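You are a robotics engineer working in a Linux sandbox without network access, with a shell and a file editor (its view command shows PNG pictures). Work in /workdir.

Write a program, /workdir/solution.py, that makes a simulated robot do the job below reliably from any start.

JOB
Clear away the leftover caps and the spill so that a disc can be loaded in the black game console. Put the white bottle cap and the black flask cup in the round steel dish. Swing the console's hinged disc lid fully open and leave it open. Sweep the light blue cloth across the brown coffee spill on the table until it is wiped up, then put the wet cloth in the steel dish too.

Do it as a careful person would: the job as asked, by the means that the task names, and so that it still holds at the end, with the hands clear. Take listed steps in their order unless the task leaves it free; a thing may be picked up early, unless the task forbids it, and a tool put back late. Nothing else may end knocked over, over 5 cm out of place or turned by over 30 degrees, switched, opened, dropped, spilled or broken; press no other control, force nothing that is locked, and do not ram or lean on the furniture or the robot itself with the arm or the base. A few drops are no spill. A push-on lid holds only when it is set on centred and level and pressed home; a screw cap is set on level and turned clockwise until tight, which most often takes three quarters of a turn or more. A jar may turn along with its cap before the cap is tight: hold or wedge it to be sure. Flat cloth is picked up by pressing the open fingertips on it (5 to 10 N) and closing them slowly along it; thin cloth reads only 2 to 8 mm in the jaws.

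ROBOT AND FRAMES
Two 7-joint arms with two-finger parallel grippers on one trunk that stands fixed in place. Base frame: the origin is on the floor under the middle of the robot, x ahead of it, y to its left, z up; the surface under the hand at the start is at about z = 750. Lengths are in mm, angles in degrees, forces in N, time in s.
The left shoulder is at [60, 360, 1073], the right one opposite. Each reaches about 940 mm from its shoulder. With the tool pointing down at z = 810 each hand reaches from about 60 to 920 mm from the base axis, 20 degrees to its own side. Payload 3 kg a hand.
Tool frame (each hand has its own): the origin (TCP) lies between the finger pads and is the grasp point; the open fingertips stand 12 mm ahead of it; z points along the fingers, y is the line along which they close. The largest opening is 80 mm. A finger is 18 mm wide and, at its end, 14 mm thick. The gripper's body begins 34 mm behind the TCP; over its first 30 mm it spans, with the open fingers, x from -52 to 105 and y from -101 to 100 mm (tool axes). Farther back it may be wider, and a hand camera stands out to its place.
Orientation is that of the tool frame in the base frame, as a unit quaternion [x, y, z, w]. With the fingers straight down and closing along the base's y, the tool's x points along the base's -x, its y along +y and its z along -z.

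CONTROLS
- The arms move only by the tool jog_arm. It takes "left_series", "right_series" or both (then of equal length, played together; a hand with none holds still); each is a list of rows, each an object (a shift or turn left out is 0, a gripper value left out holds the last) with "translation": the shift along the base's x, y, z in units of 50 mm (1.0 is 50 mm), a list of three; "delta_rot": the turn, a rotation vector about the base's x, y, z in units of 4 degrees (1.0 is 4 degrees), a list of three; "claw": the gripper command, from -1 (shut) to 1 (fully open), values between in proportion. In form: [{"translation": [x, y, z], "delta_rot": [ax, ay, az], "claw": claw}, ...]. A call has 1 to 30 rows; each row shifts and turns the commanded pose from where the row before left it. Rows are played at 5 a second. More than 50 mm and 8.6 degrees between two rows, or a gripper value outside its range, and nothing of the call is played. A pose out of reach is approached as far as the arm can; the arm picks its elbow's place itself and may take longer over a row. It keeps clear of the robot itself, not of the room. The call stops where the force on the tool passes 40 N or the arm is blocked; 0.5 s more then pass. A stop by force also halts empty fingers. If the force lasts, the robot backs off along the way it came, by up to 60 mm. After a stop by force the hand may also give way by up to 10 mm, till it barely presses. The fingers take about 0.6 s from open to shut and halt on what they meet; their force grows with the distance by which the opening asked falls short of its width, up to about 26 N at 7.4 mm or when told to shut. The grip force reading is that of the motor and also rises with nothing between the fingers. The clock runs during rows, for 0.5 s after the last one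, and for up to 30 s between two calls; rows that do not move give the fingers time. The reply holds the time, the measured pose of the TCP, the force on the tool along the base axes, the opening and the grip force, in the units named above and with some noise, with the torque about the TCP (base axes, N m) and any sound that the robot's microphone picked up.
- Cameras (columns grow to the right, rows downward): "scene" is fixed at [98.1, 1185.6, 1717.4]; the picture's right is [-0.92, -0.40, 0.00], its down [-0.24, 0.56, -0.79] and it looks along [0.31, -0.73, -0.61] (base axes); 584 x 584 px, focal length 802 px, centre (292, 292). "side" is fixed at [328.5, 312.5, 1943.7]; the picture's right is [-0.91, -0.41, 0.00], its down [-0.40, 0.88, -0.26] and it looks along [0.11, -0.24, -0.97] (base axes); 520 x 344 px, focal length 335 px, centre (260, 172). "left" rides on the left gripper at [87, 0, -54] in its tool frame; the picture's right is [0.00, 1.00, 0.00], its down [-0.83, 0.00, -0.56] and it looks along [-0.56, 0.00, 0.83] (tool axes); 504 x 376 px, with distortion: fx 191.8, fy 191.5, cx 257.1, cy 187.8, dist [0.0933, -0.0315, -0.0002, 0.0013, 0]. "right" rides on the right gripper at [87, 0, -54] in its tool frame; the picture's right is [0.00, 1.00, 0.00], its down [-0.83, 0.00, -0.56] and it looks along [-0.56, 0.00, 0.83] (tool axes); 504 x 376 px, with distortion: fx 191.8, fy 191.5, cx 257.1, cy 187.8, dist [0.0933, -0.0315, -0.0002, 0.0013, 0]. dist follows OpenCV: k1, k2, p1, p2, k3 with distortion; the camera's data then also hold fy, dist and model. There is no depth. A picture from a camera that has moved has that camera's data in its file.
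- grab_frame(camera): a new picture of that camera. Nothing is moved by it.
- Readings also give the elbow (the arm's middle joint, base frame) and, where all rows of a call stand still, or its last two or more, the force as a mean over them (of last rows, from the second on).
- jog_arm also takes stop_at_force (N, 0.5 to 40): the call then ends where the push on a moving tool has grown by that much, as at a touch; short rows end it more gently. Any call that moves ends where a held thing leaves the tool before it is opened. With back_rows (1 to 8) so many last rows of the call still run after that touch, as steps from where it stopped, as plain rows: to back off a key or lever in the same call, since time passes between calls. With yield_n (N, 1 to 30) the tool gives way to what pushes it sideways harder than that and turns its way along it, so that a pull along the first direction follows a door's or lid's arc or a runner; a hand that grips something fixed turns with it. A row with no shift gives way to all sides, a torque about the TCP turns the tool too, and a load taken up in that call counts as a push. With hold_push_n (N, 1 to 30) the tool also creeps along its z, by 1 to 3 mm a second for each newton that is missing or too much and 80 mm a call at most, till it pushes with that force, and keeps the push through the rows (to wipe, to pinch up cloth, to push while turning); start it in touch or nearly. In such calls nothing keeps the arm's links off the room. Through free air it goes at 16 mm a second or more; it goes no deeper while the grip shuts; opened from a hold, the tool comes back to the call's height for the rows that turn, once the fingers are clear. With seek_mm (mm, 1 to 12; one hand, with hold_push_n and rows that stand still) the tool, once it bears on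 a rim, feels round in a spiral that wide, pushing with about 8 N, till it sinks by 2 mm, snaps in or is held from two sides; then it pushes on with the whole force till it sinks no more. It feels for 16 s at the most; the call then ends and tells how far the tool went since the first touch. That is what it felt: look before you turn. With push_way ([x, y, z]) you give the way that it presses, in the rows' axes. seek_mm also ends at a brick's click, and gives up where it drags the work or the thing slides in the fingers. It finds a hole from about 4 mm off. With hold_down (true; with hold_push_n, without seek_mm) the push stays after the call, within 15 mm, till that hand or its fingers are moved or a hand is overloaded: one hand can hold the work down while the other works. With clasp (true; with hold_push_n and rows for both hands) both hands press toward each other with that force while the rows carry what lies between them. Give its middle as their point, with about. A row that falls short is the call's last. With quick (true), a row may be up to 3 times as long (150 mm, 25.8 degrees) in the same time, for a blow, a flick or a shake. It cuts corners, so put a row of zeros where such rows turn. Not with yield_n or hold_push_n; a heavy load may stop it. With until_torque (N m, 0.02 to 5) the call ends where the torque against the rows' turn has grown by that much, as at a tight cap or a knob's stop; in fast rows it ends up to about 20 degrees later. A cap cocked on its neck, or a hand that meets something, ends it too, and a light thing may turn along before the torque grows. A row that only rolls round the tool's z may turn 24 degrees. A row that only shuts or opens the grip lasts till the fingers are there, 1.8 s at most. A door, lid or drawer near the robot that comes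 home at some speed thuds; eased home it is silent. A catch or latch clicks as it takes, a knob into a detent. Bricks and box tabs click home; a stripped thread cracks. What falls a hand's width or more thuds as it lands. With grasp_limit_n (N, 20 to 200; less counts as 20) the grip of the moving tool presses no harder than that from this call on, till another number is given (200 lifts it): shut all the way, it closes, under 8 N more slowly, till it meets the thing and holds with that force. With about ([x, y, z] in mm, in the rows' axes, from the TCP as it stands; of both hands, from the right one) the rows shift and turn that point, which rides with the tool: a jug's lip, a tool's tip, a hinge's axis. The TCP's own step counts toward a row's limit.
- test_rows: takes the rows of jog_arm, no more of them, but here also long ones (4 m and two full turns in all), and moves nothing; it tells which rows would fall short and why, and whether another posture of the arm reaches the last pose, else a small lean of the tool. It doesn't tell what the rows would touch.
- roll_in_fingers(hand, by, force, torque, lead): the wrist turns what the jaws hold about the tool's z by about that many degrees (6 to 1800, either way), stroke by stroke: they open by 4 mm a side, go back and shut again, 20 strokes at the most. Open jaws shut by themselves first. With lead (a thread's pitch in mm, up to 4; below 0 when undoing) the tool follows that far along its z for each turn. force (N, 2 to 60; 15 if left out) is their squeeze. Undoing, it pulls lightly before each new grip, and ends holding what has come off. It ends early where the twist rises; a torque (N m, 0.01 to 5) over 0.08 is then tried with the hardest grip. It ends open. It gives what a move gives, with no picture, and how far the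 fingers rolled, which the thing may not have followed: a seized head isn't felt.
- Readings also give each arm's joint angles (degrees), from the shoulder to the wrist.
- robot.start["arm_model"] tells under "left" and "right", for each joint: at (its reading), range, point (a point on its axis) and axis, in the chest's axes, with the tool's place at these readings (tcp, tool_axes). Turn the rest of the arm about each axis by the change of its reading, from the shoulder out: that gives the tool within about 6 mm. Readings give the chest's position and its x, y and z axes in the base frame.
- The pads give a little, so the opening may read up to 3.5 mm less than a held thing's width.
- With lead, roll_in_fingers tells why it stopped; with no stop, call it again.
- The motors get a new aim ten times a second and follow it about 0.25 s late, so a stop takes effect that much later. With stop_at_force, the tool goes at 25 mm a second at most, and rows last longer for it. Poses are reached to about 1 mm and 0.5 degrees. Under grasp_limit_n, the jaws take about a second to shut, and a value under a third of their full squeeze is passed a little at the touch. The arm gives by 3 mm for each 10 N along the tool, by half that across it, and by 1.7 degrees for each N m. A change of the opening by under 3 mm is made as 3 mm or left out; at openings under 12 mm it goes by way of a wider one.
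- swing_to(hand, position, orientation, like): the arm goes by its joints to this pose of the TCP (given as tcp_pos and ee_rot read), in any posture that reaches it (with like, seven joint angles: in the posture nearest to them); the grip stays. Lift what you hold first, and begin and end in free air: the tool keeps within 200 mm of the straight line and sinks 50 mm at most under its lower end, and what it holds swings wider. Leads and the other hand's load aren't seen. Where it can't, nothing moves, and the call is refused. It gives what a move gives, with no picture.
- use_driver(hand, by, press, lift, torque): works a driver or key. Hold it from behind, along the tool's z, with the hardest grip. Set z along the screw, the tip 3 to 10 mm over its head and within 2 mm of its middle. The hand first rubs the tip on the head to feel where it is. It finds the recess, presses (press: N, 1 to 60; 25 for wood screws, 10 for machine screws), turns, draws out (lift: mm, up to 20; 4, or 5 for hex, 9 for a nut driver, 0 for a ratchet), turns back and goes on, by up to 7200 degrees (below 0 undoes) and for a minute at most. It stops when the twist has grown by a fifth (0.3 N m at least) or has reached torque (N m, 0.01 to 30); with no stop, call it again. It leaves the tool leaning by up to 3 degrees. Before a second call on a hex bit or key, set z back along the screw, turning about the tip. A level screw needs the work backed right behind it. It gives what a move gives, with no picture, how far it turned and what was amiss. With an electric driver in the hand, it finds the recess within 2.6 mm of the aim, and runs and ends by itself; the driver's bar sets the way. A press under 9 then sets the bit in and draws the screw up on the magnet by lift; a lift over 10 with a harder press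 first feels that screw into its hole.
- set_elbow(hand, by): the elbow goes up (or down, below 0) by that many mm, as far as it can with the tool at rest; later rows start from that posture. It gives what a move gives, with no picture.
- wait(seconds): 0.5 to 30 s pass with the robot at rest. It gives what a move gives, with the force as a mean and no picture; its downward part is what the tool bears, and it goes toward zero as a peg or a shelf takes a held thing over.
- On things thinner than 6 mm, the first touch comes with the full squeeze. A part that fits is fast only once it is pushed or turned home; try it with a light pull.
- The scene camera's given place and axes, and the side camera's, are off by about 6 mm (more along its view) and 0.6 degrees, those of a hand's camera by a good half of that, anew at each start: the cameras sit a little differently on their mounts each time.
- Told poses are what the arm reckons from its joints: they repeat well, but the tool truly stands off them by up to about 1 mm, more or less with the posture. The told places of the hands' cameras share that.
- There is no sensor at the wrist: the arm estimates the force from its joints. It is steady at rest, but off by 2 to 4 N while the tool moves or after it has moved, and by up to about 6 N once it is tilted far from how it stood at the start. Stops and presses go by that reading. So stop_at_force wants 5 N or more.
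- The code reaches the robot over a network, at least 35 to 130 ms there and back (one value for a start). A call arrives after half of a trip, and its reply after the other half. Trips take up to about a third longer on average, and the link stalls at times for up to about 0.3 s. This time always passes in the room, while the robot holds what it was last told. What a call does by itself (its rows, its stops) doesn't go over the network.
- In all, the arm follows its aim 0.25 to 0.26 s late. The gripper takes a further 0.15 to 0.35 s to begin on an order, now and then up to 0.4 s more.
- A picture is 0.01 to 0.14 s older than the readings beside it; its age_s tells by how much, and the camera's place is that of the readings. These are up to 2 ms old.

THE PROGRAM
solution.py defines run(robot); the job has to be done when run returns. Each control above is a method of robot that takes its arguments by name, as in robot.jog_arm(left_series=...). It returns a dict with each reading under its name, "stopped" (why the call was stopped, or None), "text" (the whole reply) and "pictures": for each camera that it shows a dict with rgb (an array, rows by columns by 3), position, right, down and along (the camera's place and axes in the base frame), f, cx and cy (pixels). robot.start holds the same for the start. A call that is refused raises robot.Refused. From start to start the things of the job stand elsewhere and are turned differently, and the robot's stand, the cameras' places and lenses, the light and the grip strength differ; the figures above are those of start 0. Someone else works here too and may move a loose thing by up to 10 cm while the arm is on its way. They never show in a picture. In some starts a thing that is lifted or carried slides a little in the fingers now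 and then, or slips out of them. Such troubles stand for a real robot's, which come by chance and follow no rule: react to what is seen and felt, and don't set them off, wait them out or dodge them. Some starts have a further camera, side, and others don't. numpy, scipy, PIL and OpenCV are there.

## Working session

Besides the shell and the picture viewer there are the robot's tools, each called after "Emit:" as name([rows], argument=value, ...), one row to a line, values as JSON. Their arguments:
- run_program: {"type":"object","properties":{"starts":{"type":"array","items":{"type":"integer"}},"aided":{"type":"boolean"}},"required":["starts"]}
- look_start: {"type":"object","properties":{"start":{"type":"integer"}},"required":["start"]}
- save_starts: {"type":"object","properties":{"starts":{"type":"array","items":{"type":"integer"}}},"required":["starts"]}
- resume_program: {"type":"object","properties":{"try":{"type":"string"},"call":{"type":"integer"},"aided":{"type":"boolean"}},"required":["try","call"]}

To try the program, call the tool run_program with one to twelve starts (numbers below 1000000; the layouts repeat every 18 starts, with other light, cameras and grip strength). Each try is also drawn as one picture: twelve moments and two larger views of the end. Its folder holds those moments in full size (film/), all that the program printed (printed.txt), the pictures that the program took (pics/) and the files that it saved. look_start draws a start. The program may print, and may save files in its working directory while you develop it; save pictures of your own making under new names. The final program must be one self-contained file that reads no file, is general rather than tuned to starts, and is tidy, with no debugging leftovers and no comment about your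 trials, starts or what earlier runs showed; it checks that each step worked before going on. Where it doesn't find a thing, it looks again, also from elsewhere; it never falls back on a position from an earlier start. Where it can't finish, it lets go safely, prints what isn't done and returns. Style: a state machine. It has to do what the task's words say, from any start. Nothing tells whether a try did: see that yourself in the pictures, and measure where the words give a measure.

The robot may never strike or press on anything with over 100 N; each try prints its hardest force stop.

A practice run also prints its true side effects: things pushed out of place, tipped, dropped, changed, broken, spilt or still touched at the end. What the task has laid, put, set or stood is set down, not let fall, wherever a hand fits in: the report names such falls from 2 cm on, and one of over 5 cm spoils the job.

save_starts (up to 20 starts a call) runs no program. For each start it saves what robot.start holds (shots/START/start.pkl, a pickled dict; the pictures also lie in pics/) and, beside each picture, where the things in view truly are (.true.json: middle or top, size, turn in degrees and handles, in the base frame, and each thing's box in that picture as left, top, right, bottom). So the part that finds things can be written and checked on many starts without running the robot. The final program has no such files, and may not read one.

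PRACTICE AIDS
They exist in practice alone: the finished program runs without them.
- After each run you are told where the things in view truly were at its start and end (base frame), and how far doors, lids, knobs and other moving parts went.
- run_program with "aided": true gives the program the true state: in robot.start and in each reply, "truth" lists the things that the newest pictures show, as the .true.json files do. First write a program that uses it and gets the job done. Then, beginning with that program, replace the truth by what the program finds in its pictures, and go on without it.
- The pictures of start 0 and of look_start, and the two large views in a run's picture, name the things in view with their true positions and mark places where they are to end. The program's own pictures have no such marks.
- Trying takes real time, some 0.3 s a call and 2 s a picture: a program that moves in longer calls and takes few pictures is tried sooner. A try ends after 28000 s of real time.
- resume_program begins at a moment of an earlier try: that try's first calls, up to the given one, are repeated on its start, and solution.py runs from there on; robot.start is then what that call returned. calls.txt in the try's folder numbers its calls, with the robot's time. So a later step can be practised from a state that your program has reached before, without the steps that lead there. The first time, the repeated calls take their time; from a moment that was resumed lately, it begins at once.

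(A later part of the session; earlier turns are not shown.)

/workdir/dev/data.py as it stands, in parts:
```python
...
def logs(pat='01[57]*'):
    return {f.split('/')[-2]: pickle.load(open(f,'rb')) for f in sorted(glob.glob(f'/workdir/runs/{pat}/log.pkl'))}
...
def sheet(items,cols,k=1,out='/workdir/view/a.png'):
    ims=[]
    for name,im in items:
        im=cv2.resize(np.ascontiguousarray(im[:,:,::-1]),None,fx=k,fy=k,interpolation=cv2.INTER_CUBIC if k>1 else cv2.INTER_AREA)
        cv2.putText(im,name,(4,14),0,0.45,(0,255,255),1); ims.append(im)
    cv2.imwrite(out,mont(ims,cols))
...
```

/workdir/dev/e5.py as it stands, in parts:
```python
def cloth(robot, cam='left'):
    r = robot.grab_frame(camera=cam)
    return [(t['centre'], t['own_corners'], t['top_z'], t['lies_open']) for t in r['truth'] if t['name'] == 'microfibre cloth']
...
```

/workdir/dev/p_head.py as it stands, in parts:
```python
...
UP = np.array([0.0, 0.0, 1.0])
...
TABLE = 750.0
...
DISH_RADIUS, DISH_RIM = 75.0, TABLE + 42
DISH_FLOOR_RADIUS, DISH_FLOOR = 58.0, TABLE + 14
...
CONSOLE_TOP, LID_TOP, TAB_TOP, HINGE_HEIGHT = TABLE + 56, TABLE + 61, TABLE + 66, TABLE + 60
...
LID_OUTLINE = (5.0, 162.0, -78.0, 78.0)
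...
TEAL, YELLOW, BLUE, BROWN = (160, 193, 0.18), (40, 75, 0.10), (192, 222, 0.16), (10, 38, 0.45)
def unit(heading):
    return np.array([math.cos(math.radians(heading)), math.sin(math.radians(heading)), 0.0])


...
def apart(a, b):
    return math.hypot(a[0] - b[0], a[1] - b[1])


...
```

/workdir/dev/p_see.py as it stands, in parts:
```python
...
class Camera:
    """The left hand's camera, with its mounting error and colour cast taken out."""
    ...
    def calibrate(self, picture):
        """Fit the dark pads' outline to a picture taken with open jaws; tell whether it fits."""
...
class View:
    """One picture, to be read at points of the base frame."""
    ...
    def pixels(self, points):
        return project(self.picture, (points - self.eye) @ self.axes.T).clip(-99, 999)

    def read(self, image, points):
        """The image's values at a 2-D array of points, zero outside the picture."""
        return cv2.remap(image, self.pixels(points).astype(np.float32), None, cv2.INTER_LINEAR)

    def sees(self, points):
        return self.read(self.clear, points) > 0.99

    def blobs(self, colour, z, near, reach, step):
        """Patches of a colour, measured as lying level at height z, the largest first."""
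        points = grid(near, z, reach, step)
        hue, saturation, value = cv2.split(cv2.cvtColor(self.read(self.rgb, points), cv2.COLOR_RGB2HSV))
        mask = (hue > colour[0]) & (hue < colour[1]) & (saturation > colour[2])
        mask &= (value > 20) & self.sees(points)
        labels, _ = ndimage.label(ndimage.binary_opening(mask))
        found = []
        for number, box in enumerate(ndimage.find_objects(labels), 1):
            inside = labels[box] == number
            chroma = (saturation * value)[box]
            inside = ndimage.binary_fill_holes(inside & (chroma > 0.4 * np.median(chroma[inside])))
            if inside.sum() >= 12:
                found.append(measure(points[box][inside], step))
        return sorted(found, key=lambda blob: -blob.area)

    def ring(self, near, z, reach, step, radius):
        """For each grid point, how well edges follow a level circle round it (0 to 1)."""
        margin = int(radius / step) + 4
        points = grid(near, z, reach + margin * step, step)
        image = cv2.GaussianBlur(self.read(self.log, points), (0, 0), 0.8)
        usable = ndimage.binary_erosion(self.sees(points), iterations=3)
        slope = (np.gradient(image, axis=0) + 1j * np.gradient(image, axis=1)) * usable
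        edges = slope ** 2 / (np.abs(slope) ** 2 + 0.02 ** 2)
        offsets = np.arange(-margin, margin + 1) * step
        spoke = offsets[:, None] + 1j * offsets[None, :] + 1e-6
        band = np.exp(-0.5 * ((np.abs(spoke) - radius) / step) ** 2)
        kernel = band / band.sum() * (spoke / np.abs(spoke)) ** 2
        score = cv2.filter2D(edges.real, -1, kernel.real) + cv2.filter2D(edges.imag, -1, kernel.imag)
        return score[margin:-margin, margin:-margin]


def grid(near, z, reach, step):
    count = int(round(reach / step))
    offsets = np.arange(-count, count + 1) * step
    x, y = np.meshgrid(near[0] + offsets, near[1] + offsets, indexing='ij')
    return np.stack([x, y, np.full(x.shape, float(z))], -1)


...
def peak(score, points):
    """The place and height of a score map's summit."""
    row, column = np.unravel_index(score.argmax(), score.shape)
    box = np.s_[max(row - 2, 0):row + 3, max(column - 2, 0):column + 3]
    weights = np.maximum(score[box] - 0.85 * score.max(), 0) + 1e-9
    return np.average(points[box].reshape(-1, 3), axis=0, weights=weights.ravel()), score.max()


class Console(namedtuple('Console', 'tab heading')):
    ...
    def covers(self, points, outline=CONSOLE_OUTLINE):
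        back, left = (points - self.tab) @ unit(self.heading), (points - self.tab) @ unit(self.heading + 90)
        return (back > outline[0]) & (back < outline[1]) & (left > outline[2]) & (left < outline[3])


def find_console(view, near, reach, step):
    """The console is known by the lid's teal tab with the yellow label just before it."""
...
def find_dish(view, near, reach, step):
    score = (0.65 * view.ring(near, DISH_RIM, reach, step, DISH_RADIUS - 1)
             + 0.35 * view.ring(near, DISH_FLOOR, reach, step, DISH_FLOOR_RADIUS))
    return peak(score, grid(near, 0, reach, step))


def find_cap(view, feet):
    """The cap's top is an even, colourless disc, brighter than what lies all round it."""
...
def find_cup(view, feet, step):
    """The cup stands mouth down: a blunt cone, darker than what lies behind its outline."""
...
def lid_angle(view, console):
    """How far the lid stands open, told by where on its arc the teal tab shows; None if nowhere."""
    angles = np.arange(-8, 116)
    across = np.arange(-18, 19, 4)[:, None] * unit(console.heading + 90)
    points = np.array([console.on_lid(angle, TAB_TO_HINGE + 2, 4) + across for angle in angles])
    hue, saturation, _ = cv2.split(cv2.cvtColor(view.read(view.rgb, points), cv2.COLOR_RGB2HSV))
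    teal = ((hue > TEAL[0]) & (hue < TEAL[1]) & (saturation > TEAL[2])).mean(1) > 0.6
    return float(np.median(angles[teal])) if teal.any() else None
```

```bash
cd /workdir; cat dev/data.py; cat dev/t1.py; ls runs | tail -30; ls runs/019_start105
```

```text
import pickle, glob, sys, numpy as np, cv2
sys.path.insert(0,'/workdir/dev')
from mont import mont
def logs(pat='01[57]*'):
    return {f.split('/')[-2]: pickle.load(open(f,'rb')) for f in sorted(glob.glob(f'/workdir/runs/{pat}/log.pkl'))}
def tagged(tag,pat='01[57]*'):
    return [(k,e) for k,l in logs(pat).items() for e in l if e['tag']==tag]
def sheet(items,cols,k=1,out='/workdir/view/a.png'):
    ims=[]
    for name,im in items:
        im=cv2.resize(np.ascontiguousarray(im[:,:,::-1]),None,fx=k,fy=k,interpolation=cv2.INTER_CUBIC if k>1 else cv2.INTER_AREA)
        cv2.putText(im,name,(4,14),0,0.45,(0,255,255),1); ims.append(im)
    cv2.imwrite(out,mont(ims,cols))
if __name__=='__main__':
    sheet([(k[4:]+' '+t,e['pic']['rgb']) for t in sys.argv[3:] for k,e in tagged(t)],int(sys.argv[1]),float(sys.argv[2]))
import sys,time; sys.path.insert(0,'/workdir/dev')
from data import *
exec(open('/workdir/dev/p_head.py').read()+open('/workdir/dev/p_see.py').read())
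np.set_printoptions(precision=1,suppress=True,linewidth=200)
def cams():
    for k,l in logs().items():
        E={e['tag']:e for e in l}; cam=Camera(); ok=cam.calibrate(E['survey']['pic']); yield k,E,cam,ok
def V(E,t,cam): return View(E[t]['pic'],cam,E[t]['gap'])
def tr(E,t,n): return np.array(E[t]['truth'][n]['centre'],float)
def con(E): return Console(np.array(E['survey']['truth']['disc lid']['handles'][0])+[4.,0,2],0)
def floors(E,near,reach,step,dish=None):
    p=grid(near,TABLE,reach,step); c=con(E); p[c.covers(p),2]=CONSOLE_TOP; p[c.covers(p,LID_OUTLINE),2]=LID_TOP
    D=tr(E,'survey','steel parts dish'); p[np.hypot(p[...,0]-D[0],p[...,1]-D[1])<62,2]=DISH_FLOOR
    return p
006_start10
007_start10
008_start10
009_start0
010_start0
011_start0
012_start0
013_start0
014_start0
015_start21
015_start22
015_start23
015_start24
016_start22
017_start25
017_start26
017_start33
017_start34
017_start40
017_start42
018_start100
018_start101
019_start102
019_start103
019_start104
019_start105
019_start106
019_start107
019_start108
019_start109
calls.txt
film
film.png
log.pkl
pics
printed.txt
solution.py
```

```bash
cd /workdir; cat > dev/u1.py <<'E'
exec(open('/workdir/dev/t1.py').read())
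L=logs('01[89]*')
items=[]
for k,l in L.items():
    for i,e in enumerate(l):
        if e['tag'].startswith('put_cloth/carry_to_dish/still'):
            items.append((k[9:]+' '+str(i)+' '+str(e['found'].get('dish') is not None),e['pic']['rgb'])); break
sheet(items,4,0.75)
for k,l in L.items():
    print(k,[ (i,e['tag']) for i,e in enumerate(l)][:20] if k.endswith('100') else len(l))
E
python3 dev/u1.py; cat runs/019_start109/printed.txt | cut -c1-200 | head -50
```

```text
018_start100 [(0, 'prepare'), (1, 'prepare/sight'), (2, 'prepare/sight'), (3, 'take_cap/sight'), (4, 'take_cap/still_there'), (5, 'put_cap/carry_to_dish/still_there'), (6, 'put_cap/sight'), (7, 'take_cup/sight'), (8, 'take_cup/still_there'), (9, 'put_cup/carry_to_dish/still_there'), (10, 'put_cup/sight'), (11, 'check_lid'), (12, 'check_lid/sight'), (13, 'check_lid'), (14, 'take_cloth/sight'), (15, 'take_cloth/sight'), (16, 'wipe'), (17, 'take_corner/sight'), (18, 'put_cloth/carry_to_dish/still_there'), (19, 'check_cloth/sight')]
018_start101 20
019_start102 20
019_start103 20
019_start104 25
019_start105 27
019_start106 28
019_start107 20
019_start108 20
019_start109 42
put_cup: stopped in row 6 (left hand): the held thing left the tool; the commanded pose is now the measured one
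   9 take_cup/sight cup None
   10 take_cup/sight/search cup None
   11 take_cup/sight/search cup None
   22 wipe spill None
   24 put_cloth/carry_to_dish/still_there dish None
put_cloth: the fingers are empty
   26 take_corner/sight cloth None
   30 put_cloth/carry_to_dish/still_there dish None
   31 put_cloth/carry_to_dish/sight dish [348.0, -12.0, 0.0]
put_cloth: the fingers are empty
   35 put_cloth/carry_to_dish/still_there dish None
   36 put_cloth/carry_to_dish/sight dish [391.0, -12.0, 0.0]
put_cloth: the fingers are empty
take_corner: stopped in row 2 (left hand): the force on the tool passed its limit at 51 N (the readings are from after the stop); the commanded pose is now the measured one
take_corner: stopped in row 2 (left hand): the force on the tool passed its limit at 45 N (the readings are from after the stop); the commanded pose is now the measured one
take_corner: stopped in row 2 (left hand): the force on the tool passed its limit at 54 N (the readings are from after the stop); the commanded pose is now the measured one
Not done: put the cloth in the dish
21 take_cap put_cap take_cup put_cup take_cup put_cup check_lid lift_lid push_lid check_lid take_cloth wipe take_corner put_cloth take_corner put_cloth take_corner put_cloth take_corner take_corner ta
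```

View /workdir/view/a.png

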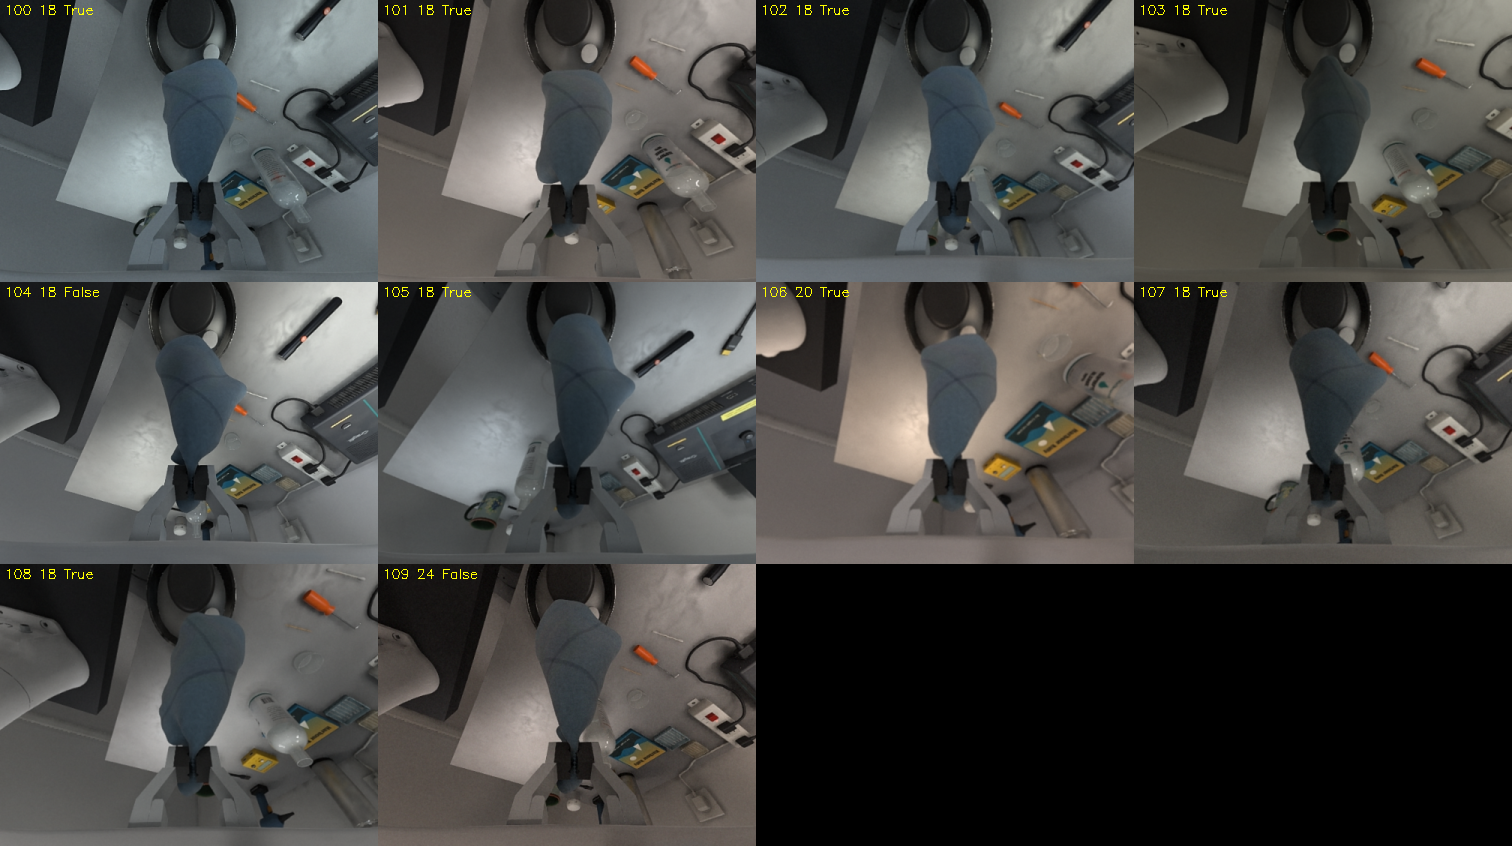

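```bash
cd /workdir; cat > dev/u2.py <<'E'
exec(open('/workdir/dev/t1.py').read())
L=logs('01[89]*')
items=[]
for k,l in L.items():
    cam=Camera(); cam.calibrate(l[0]['pic'])
    for i,e in enumerate(l):
        if e['tag'].startswith('check_cloth/sight'):
            v=View(e['pic'],cam,e['gap']); d=e['places']['dish']
            im=v.read(v.rgb,grid(d,DISH_RIM,130,0.7))[::-1,::-1]
            im=np.clip(im*(170/np.percentile(im,90)),0,255).astype(np.uint8)
            im=np.ascontiguousarray(im); cv2.circle(im,(im.shape[1]//2,)*2,107,(255,255,0),1)
            items.append((k[9:]+' %.2f'%find_dish(v,d,9,1.5)[1],im)); break
sheet(items,5,0.8)
E
python3 dev/u2.py
```

```text
(no output)
```

View /workdir/view/a.png

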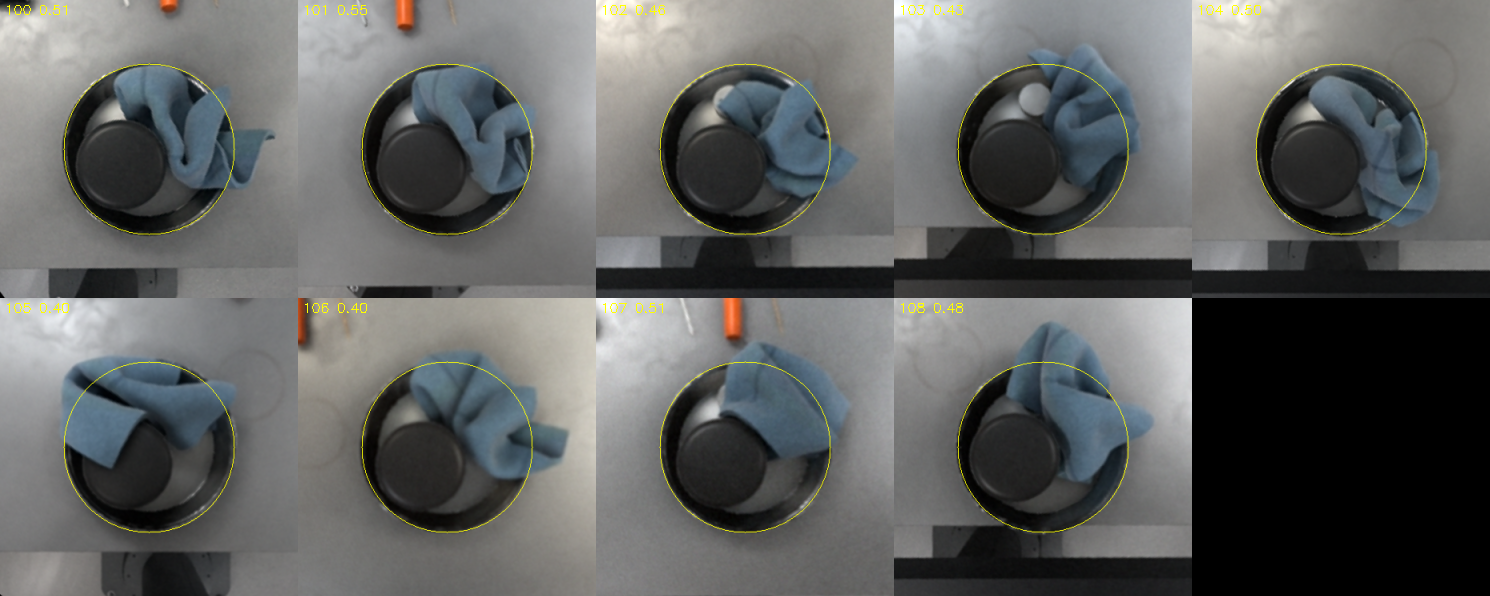

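```bash
cd /workdir; cat > dev/u3.py <<'E'
exec(open('/workdir/dev/t1.py').read())
L=logs('019*109'); l=list(L.values())[0]
cam=Camera(); cam.calibrate(l[0]['pic'])
items=[]
for i in range(7,15):
    e=l[i]; v=View(e['pic'],cam,e['gap']); print(i,e['tag'],e['pos'],e['found'],e['places'].get('cup'))
    c=find_console(View(l[2]['pic'],cam,80),l[2]['found']['console'],140,0.6)
    p=grid(np.array([760,240,0.]),TABLE,80,1.5); p[c.covers(p),2]=CONSOLE_TOP; p[c.covers(p,LID_OUTLINE),2]=LID_TOP
    print('   ',find_cup(v,p,2.0))
    items.append((str(i),np.clip(e['pic']['rgb']*1.5,0,255).astype(np.uint8)))
sheet(items[:6],3,1)
print(c)
E
python3 dev/u3.py
```

```text
7 take_cup/sight [736.3 267.1 985. ] {'cup': array([818.8, 268.1, 811. ])} [817.2 267.7 811. ]
    (array([819.5, 267.9, 811. ]), np.float64(0.7727765437632659))
8 take_cup/still_there [759.9 273.2 897.3] {'cup': array([814.8, 268.6, 811. ])} [818.8 268.1 811. ]
    (array([815. , 268.8, 811. ]), np.float64(0.9110738334522375))
9 take_cup/sight [734.6 268.9 984.7] {'cup': None} [814.8 268.6 811. ]
    (array([742.7, 235.3, 811. ]), np.float64(0.5087566062282768))
10 take_cup/sight/search [ 430.3  220.3 1129.6] {'cup': None} None
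    (array([741.8, 233.9, 811. ]), np.float64(0.5651864521451632))
11 take_cup/sight/search [ 430.2   -0.3 1070.3] {'cup': None} None
    (array([729.5, 160.5, 806. ]), np.float64(0.017040984649293784))
12 take_cup/sight/search [ 620.1  200.2 1069.7] {'cup': array([741.8, 235.2, 811. ])} None
    (array([741.5, 235.1, 811. ]), np.float64(0.7421817497985298))
13 take_cup/sight [661.5 235.1 985.4] {'cup': array([740.6, 235.6, 811. ])} [741.8 235.2 811. ]
    (array([741.1, 235.3, 811. ]), np.float64(0.647062527647948))
14 take_cup/still_there [680.6 241.  896.7] {'cup': array([736. , 236.2, 811. ])} [740.6 235.6 811. ]
    (array([735.5, 236.3, 811. ]), np.float64(0.8403440287761896))
Console(tab=array([714.6, 251.3, 817. ]), heading=-0.49459384223212116)
```

View /workdir/view/a.png

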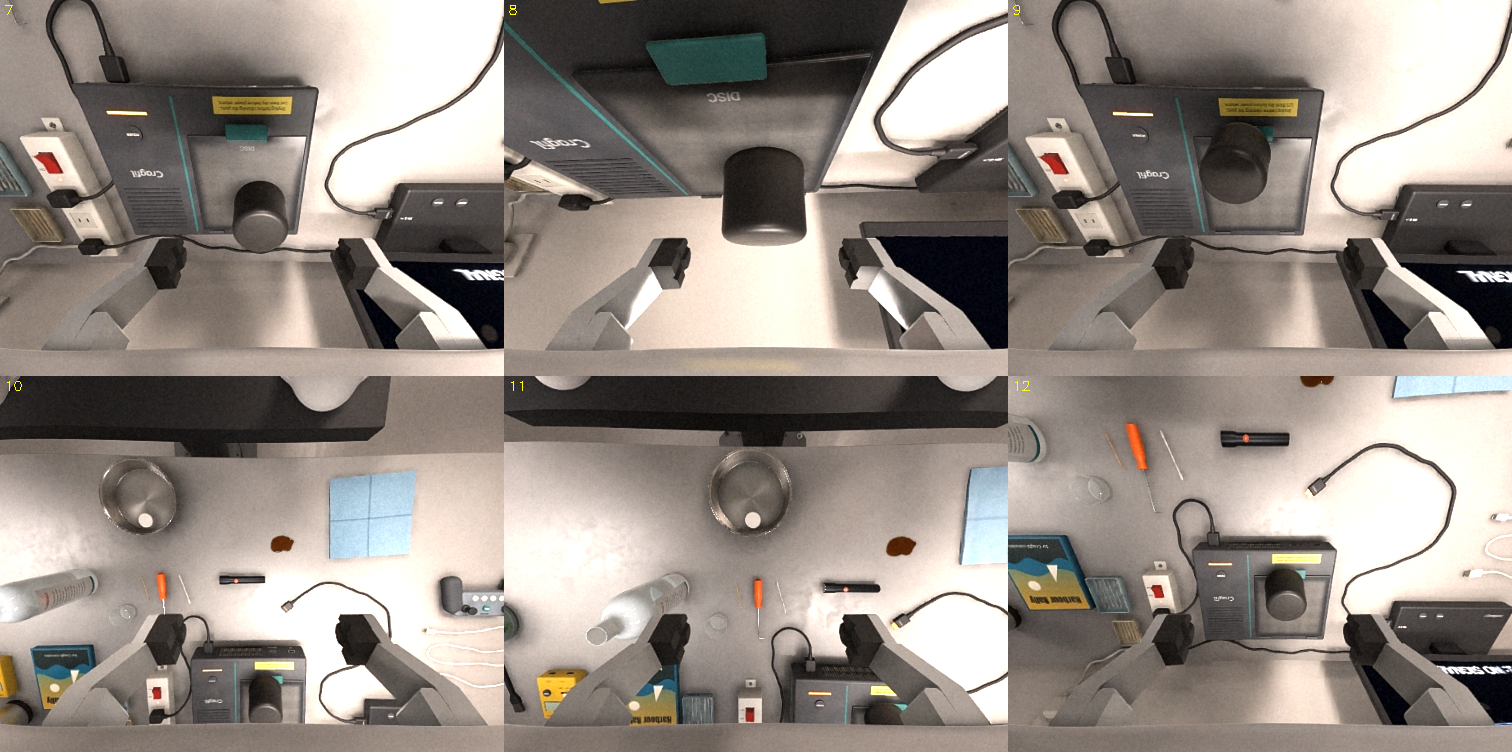

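```bash
cd /workdir; python3 - <<'E'
import re
s=open('dev/p_see.py').read()
s=s.replace('''    def blobs(self, colour, z, near, reach, step):
        """Patches of a colour, measured as lying level at height z, the largest first."""
        points = grid(near, z, reach, step)
        hue, saturation, value = cv2.split(cv2.cvtColor(self.read(self.rgb, points), cv2.COLOR_RGB2HSV))
        mask = (hue > colour[0]) & (hue < colour[1]) & (saturation > colour[2])
        mask &= (value > 20) & self.sees(points)
        labels, _ = ndimage.label(ndimage.binary_opening(mask))
        found = []
        for number, box in enumerate(ndimage.find_objects(labels), 1):
            inside = labels[box] == number
            chroma = (saturation * value)[box]
            inside = ndimage.binary_fill_holes(inside & (chroma > 0.4 * np.median(chroma[inside])))
''','''    def shows(self, colour, points):
        hue, saturation, value = cv2.split(cv2.cvtColor(self.read(self.rgb, points), cv2.COLOR_RGB2HSV))
        return (hue > colour[0]) & (hue < colour[1]) & (saturation > colour[2]) & (value > 20)

    def blobs(self, colour, z, near, reach, step):
        """Patches of a colour, measured as lying level at height z, the largest first."""
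        points = grid(near, z, reach, step)
        labels, _ = ndimage.label(ndimage.binary_opening(self.shows(colour, points) & self.sees(points)))
        chromas, found = np.ptp(self.read(self.rgb, points), axis=2), []
        for number, box in enumerate(ndimage.find_objects(labels), 1):
            inside, chroma = labels[box] == number, chromas[box]
            inside = ndimage.binary_fill_holes(inside & (chroma > 0.4 * np.median(chroma[inside])))
''')
s=s.replace('''        """For each grid point, how well edges follow a level circle round it (0 to 1)."""''','''        """For each grid point, how well edges follow a level circle round it, where the cloth hides none (0 to 1)."""''')
s=s.replace('''        usable = ndimage.binary_erosion(self.sees(points), iterations=3)
''','''        cloth = ndimage.binary_opening(self.shows(BLUE, points), iterations=2)
        usable = ndimage.binary_erosion(self.sees(points) & ~cloth, iterations=2 + int(step < 2))
''')
s=s.replace('''        kernel = band / band.sum() * (spoke / np.abs(spoke)) ** 2
        score = cv2.filter2D(edges.real, -1, kernel.real) + cv2.filter2D(edges.imag, -1, kernel.imag)
''','''        band /= band.sum()
        kernel = band * (spoke / np.abs(spoke)) ** 2
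        score = cv2.filter2D(edges.real, -1, kernel.real) + cv2.filter2D(edges.imag, -1, kernel.imag)
        score /= np.maximum(cv2.filter2D(usable.astype(float), -1, band), MINV)
''')
s=s.replace('''    hue, saturation, _ = cv2.split(cv2.cvtColor(view.read(view.rgb, points), cv2.COLOR_RGB2HSV))
    teal = ((hue > TEAL[0]) & (hue < TEAL[1]) & (saturation > TEAL[2])).mean(1) > 0.6
''','''    teal = view.shows(TEAL, points).mean(1) > 0.6
''')
open('dev/p_see.py','w').write(s)
E
cat > dev/u4.py <<'E'
exec(open('/workdir/dev/t1.py').read())
L=logs('01[89]*'); from collections import defaultdict
C={}
for k,l in L.items():
    C[k]=Camera(); C[k].calibrate(l[0]['pic'])
for MINV in (1.0,0.7,0.55):
  R=defaultdict(list)
  for k,l in L.items():
    d=next(e['found']['dish'] for e in l if e['tag']=='put_cap/sight'); seen=set()
    for i,e in enumerate(l):
        t=e['tag']
        if t in seen or not (t.startswith(('put_','check_cloth')) or t=='prepare') or 'search' in t or t=='put_cloth/carry_to_dish/sight': continue
        seen.add(t)
        v=View(e['pic'],C[k],e['gap']); reach=400 if t=='prepare' else 140
        near=e['pos']+[70,0,0] if t=='prepare' else d
        p,s=find_dish(v,d,9,1.5)
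        sc=0.65*v.ring(near,DISH_RIM,reach,3,74)+0.35*v.ring(near,DISH_FLOOR,reach,3,58); g=grid(near,0,reach,3)
        far=np.linalg.norm((g-d)[...,:2],axis=2)>30
        n,_=peak(sc*far,g); ns=find_dish(v,n,6,1.5)[1]
        R[t].append((s,ns,apart(p,d),sc[~far].max()-sc[far].max()))
  print(MINV)
  for t,r in R.items():
    r=np.array(r); print('  %-40s true %.2f..%.2f neg %.2f err %.1f margin %.2f'%(t,r[:,0].min(),r[:,0].max(),r[:,1].max(),r[:,2].max(),r[:,3].min()))
E
python3 dev/u4.py
```

```text
1.0
  prepare                                  true 0.52..0.75 neg 0.43 err 8.1 margin -0.08
  put_cap/carry_to_dish/still_there        true 0.50..0.56 neg 0.22 err 2.7 margin 0.26
  put_cap/sight                            true 0.55..0.62 neg 0.42 err 1.0 margin 0.19
  put_cup/carry_to_dish/still_there        true 0.34..0.39 neg 0.23 err 5.3 margin 0.06
  put_cup/sight                            true 0.65..0.73 neg 0.49 err 3.9 margin 0.23
  put_cloth/carry_to_dish/still_there      true 0.26..0.37 neg 0.21 err 6.2 margin 0.08
  check_cloth/sight                        true 0.34..0.46 neg 0.32 err 4.9 margin 0.08
0.7
  prepare                                  true 0.52..0.75 neg 0.51 err 8.2 margin -0.08
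  put_cap/carry_to_dish/still_there        true 0.58..0.63 neg 0.31 err 4.4 margin 0.27
  put_cap/sight                            true 0.55..0.62 neg 0.43 err 1.0 margin 0.19
  put_cup/carry_to_dish/still_there        true 0.41..0.47 neg 0.27 err 5.4 margin 0.03
  put_cup/sight                            true 0.65..0.73 neg 0.52 err 3.9 margin 0.23
  put_cloth/carry_to_dish/still_there      true 0.38..0.53 neg 0.30 err 6.2 margin 0.14
  check_cloth/sight                        true 0.48..0.66 neg 0.45 err 4.9 margin 0.11
0.55
  prepare                                  true 0.52..0.75 neg 0.60 err 8.2 margin -0.08
  put_cap/carry_to_dish/still_there        true 0.58..0.63 neg 0.34 err 4.4 margin 0.22
  put_cap/sight                            true 0.55..0.62 neg 0.43 err 1.0 margin 0.19
  put_cup/carry_to_dish/still_there        true 0.41..0.47 neg 0.30 err 5.4 margin -0.01
  put_cup/sight                            true 0.65..0.73 neg 0.52 err 3.9 margin 0.23
  put_cloth/carry_to_dish/still_there      true 0.48..0.63 neg 0.38 err 6.2 margin 0.17
  check_cloth/sight                        true 0.61..0.73 neg 0.49 err 6.0 margin 0.22
```

```bash
cd /workdir; cat > dev/u5.py <<'E'
exec(open('/workdir/dev/t1.py').read())
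L=logs('01[89]*'); from collections import defaultdict
MINV=0.7
def wall(v,c):
    sp=np.array([unit(a) for a in range(0,360,6)])
    inner=(c+DISH_RIM*UP+68*sp)[None]; outer=(c+TABLE*UP+95*sp)[None]
    ok=(v.sees(inner)&~v.shows(BLUE,inner))[0]; ok2=v.sees(outer)[0]
    if ok.sum()<5 or ok2.sum()<5: return 9
    return np.median(v.read(v.grey,inner)[0][ok])/np.median(v.read(v.grey,outer)[0][ok2])
items=[];R=defaultdict(list)
for k,l in L.items():
    cam=Camera(); cam.calibrate(l[0]['pic'])
    d=next(e['found']['dish'] for e in l if e['tag']=='put_cap/sight'); seen=set()
    for i,e in enumerate(l):
        t=e['tag']
        if t in seen or not (t.startswith(('put_','check_cloth')) or t=='prepare') or 'search' in t or t=='put_cloth/carry_to_dish/sight': continue
        seen.add(t)
        v=View(e['pic'],cam,e['gap']); reach=400 if t=='prepare' else 140
        near=e['pos']+[70,0,0] if t=='prepare' else d
        p,s=find_dish(v,d,9,1.5)
        sc=0.65*v.ring(near,DISH_RIM,reach,3,74)+0.35*v.ring(near,DISH_FLOOR,reach,3,58); g=grid(near,0,reach,3)
        far=np.linalg.norm((g-d)[...,:2],axis=2)>30
        n,_=peak(sc*far,g); n,ns=find_dish(v,n,6,1.5)
        R[t].append((wall(v,p),wall(v,n)))
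        if ns>0.41:
            im=np.ascontiguousarray(np.clip(e['pic']['rgb']*1.3,0,255).astype(np.uint8))
            for c,col in((p,(0,255,0)),(n,(255,0,0))):
                for q in v.pixels(np.array([c+DISH_RIM*UP+75*unit(a) for a in range(0,360,12)])): cv2.circle(im,tuple(int(x) for x in q),1,col,-1)
            items.append(('%s %s %.2f/%.2f w%.2f/%.2f'%(k[9:],t[:9],s,ns,wall(v,p),wall(v,n)),im))
print(len(items)); sheet(items[:12],4,0.75)
for t,r in R.items(): print(t,np.array(r).T.round(2).tolist())
E
python3 dev/u5.py
```

```text
14
prepare [[0.7799999713897705, 0.8199999928474426, 0.7799999713897705, 0.75, 0.7300000190734863, 0.75, 1.1299999952316284, 0.8600000143051147, 0.8600000143051147, 0.800000011920929], [0.7400000095367432, 0.7699999809265137, 0.7200000286102295, 0.5799999833106995, 1.059999942779541, 0.8999999761581421, 0.6499999761581421, 0.75, 0.8199999928474426, 0.7599999904632568]]
put_cap/carry_to_dish/still_there [[0.9399999976158142, 0.9700000286102295, 0.8399999737739563, 0.9100000262260437, 0.8899999856948853, 0.9900000095367432, 0.8500000238418579, 0.9599999785423279, 0.8799999952316284, 0.9100000262260437], [1.0399999618530273, 0.9800000190734863, 0.9700000286102295, 1.1299999952316284, 1.1100000143051147, 1.7100000381469727, 0.9900000095367432, 1.059999942779541, 1.059999942779541, 0.949999988079071]]
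put_cap/sight [[0.8100000023841858, 0.7699999809265137, 0.8799999952316284, 0.800000011920929, 0.9100000262260437, 0.8700000047683716, 0.8100000023841858, 0.7900000214576721, 0.8399999737739563, 0.8199999928474426], [0.8500000238418579, 0.8600000143051147, 0.8799999952316284, 0.75, 0.8299999833106995, 0.9399999976158142, 0.8399999737739563, 0.8100000023841858, 0.9300000071525574, 0.8100000023841858]]
put_cup/carry_to_dish/still_there [[0.7699999809265137, 0.6200000047683716, 0.6000000238418579, 0.5400000214576721, 0.6200000047683716, 0.8500000238418579, 0.6200000047683716, 0.6200000047683716, 0.5400000214576721, 0.6899999976158142], [0.47999998927116394, 0.9700000286102295, 0.5, 0.5199999809265137, 1.2100000381469727, 1.6100000143051147, 1.159999966621399, 0.9599999785423279, 0.9300000071525574, 0.47999998927116394]]
put_cup/sight [[0.30000001192092896, 0.33000001311302185, 0.3499999940395355, 0.33000001311302185, 0.38999998569488525, 0.2800000011920929, 0.33000001311302185, 0.3400000035762787, 0.3499999940395355, 0.3100000023841858], [0.9100000262260437, 0.9200000166893005, 0.9100000262260437, 1.0700000524520874, 1.090000033378601, 1.0099999904632568, 0.8999999761581421, 0.8700000047683716, 0.8799999952316284, 1.1200000047683716]]
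put_cloth/carry_to_dish/still_there [[0.28999999165534973, 0.3400000035762787, 0.2800000011920929, 0.30000001192092896, 0.3199999928474426, 0.10999999940395355, 0.20999999344348907, 0.20999999344348907, 0.23000000417232513, 0.17000000178813934], [0.9599999785423279, 0.9200000166893005, 0.8199999928474426, 0.9900000095367432, 1.0700000524520874, 0.4699999988079071, 1.0399999618530273, 1.059999942779541, 0.9200000166893005, 1.2100000381469727]]
check_cloth/sight [[0.2199999988079071, 0.15000000596046448, 0.18000000715255737, 0.17000000178813934, 0.11999999731779099, 0.10000000149011612, 0.20999999344348907, 0.18000000715255737, 0.10000000149011612], [1.090000033378601, 1.0, 0.9700000286102295, 1.1200000047683716, 1.309999942779541, 0.8299999833106995, 0.9700000286102295, 0.8799999952316284, 0.9599999785423279]]
```

View /workdir/view/a.png

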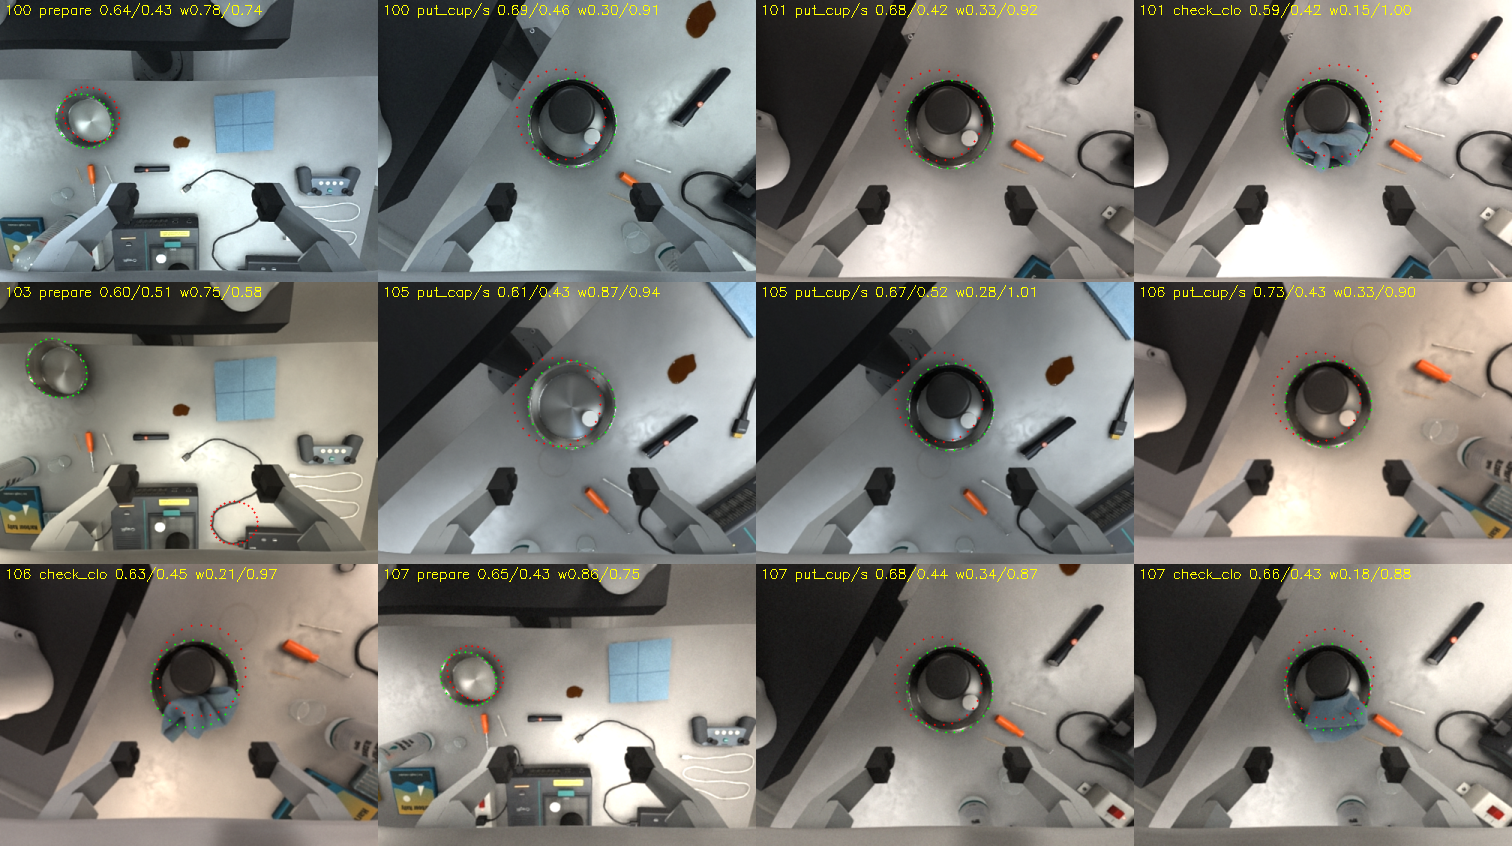

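```bash
cd /workdir; python3 - <<'E'
s=open('dev/p_see.py').read()
s=s.replace("score /= np.maximum(cv2.filter2D(usable.astype(float), -1, band), MINV)","score /= 1 - np.minimum(cv2.filter2D(cloth.astype(float), -1, band), 0.4)")
s=s.replace("iterations=2 + int(step < 2))","iterations=3)")
open('dev/p_see.py','w').write(s)
E
sed -i 's/for MINV in (1.0,0.7,0.55)/for MINV in (1.0,)/' dev/u4.py; python3 dev/u4.py
cat > dev/u6.py <<'E'
exec(open('/workdir/dev/t1.py').read())
L=logs('01[89]*'); from collections import defaultdict
R=defaultdict(list); items=[]
for k,l in L.items():
    cam=Camera(); cam.calibrate(l[0]['pic'])
    e=next(e for e in l if e['tag']=='check_lid/sight'); c=find_console(View(e['pic'],cam,80),e['found']['console'],140,0.6)
    def fl(near,reach,step):
        p=grid(near,TABLE,reach,step); p[c.covers(p),2]=CONSOLE_TOP; p[c.covers(p,LID_OUTLINE),2]=LID_TOP; return p
    seen=set()
    for i,e in enumerate(l):
        t=e['tag']
        if t in seen or t not in('check_lid','check_lid/sight','prepare','take_cloth/sight','take_corner/sight','put_cap/sight','wipe'): continue
        seen.add(t); v=View(e['pic'],cam,e['gap'])
        r,_=find_cup(v,fl(e['pos'],260,4),4); p,s=find_cup(v,fl(r,7,0.7),2.0)
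        q,_=find_cap(v,fl(e['pos'],260,3)); q,s2=find_cap(v,fl(q,6,0.75))
        R[t].append('%.2f@%d,%d,%d'%(s,*p)); R[t+' CAP'].append('%.2f@%d,%d'%(s2,*q[:2]))
for t,r in R.items(): print(t,' '.join(r))
E
python3 dev/u6.py
```

```text
1.0
  prepare                                  true 0.52..0.75 neg 0.43 err 8.1 margin -0.08
  put_cap/carry_to_dish/still_there        true 0.50..0.56 neg 0.21 err 2.7 margin 0.27
  put_cap/sight                            true 0.55..0.62 neg 0.42 err 1.0 margin 0.19
  put_cup/carry_to_dish/still_there        true 0.34..0.39 neg 0.23 err 5.3 margin 0.06
  put_cup/sight                            true 0.65..0.73 neg 0.50 err 3.9 margin 0.23
  put_cloth/carry_to_dish/still_there      true 0.36..0.47 neg 0.27 err 4.0 margin 0.06
  check_cloth/sight                        true 0.54..0.70 neg 0.48 err 6.9 margin 0.16
prepare 0.36@210,123,749 0.28@425,235,750 0.26@637,249,750 0.27@644,201,750 0.25@678,245,806 0.34@214,122,750 0.27@639,248,750 0.27@638,245,749 0.27@425,282,750 0.28@426,282,750
prepare CAP 0.31@208,34 0.26@208,317 0.31@210,32 0.26@212,35 0.36@212,34 0.30@213,233 0.32@556,440 0.28@209,32 0.28@208,33 0.35@209,33
put_cap/sight 0.39@243,-42,750 0.39@182,-372,750 0.28@312,-56,750 0.29@299,-184,750 0.25@314,-16,750 0.38@241,50,750 0.38@187,-394,750 0.38@626,3,750 0.27@298,-143,749 0.28@224,-14,749
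put_cap/sight CAP 0.79@434,-79 0.87@401,-97 0.78@350,-21 0.87@342,-154 0.76@352,16 0.76@417,92 0.84@419,-206 0.82@416,-65 0.89@341,-115 0.87@358,-18
check_lid 0.41@1043,389,749 0.41@995,438,749 0.41@997,437,750 0.39@999,391,749 0.43@1001,435,750 0.42@1051,489,750 0.43@995,437,749 0.40@995,436,749 0.41@995,485,750 0.38@995,461,750
check_lid CAP 0.40@713,-84 0.45@665,-33 0.42@661,293 0.45@664,-82 0.45@664,-34 0.35@1038,405 0.44@665,463 0.45@659,-33 0.47@659,16 0.48@668,512
check_lid/sight 0.30@748,30,806 0.42@690,230,806 0.36@693,232,805 0.30@698,29,806 0.31@697,241,806 0.36@741,281,806 0.33@692,227,806 0.35@672,214,806 0.29@680,211,806 0.39@691,277,806
check_lid/sight CAP 0.43@682,363 0.48@645,-29 0.59@626,-30 0.41@682,396 0.53@629,24 0.46@689,19 0.59@632,-31 0.44@638,-30 0.54@629,74 0.48@640,19
take_cloth/sight 0.50@368,-79,750 0.37@556,412,750 0.54@287,-16,750 0.37@556,360,750 0.53@292,26,750 0.52@353,84,750 0.35@556,410,750 0.43@354,-43,750 0.34@555,460,749 0.37@300,8,750
take_cloth/sight CAP 0.59@430,-93 0.27@249,25 0.75@347,-32 0.26@251,46 0.77@350,7 0.76@413,83 0.34@519,357 0.31@247,386 0.30@248,392 0.40@521,415
wipe 0.49@369,-78,750 0.38@555,413,750 0.53@287,-16,750 0.37@557,361,749 0.45@292,26,750 0.52@353,84,750 0.35@556,410,750 0.41@354,-37,750 0.37@556,460,749 0.35@304,16,750
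wipe CAP 0.61@430,-93 0.27@251,-18 0.73@347,-33 0.31@249,344 0.76@349,7 0.76@414,83 0.36@519,357 0.29@248,357 0.27@249,78 0.36@524,423
take_corner/sight 0.39@634,411,749 0.38@586,461,750 0.33@584,461,750 0.38@587,410,750 0.40@588,459,750 0.32@237,315,749 0.31@587,461,750 0.37@585,460,750 0.35@587,510,750 0.36@587,509,750
take_corner/sight CAP 0.40@238,352 0.40@187,500 0.38@179,503 0.39@192,491 0.39@183,501 0.39@236,371 0.40@187,501 0.39@182,501 0.44@178,508 0.45@185,509
```

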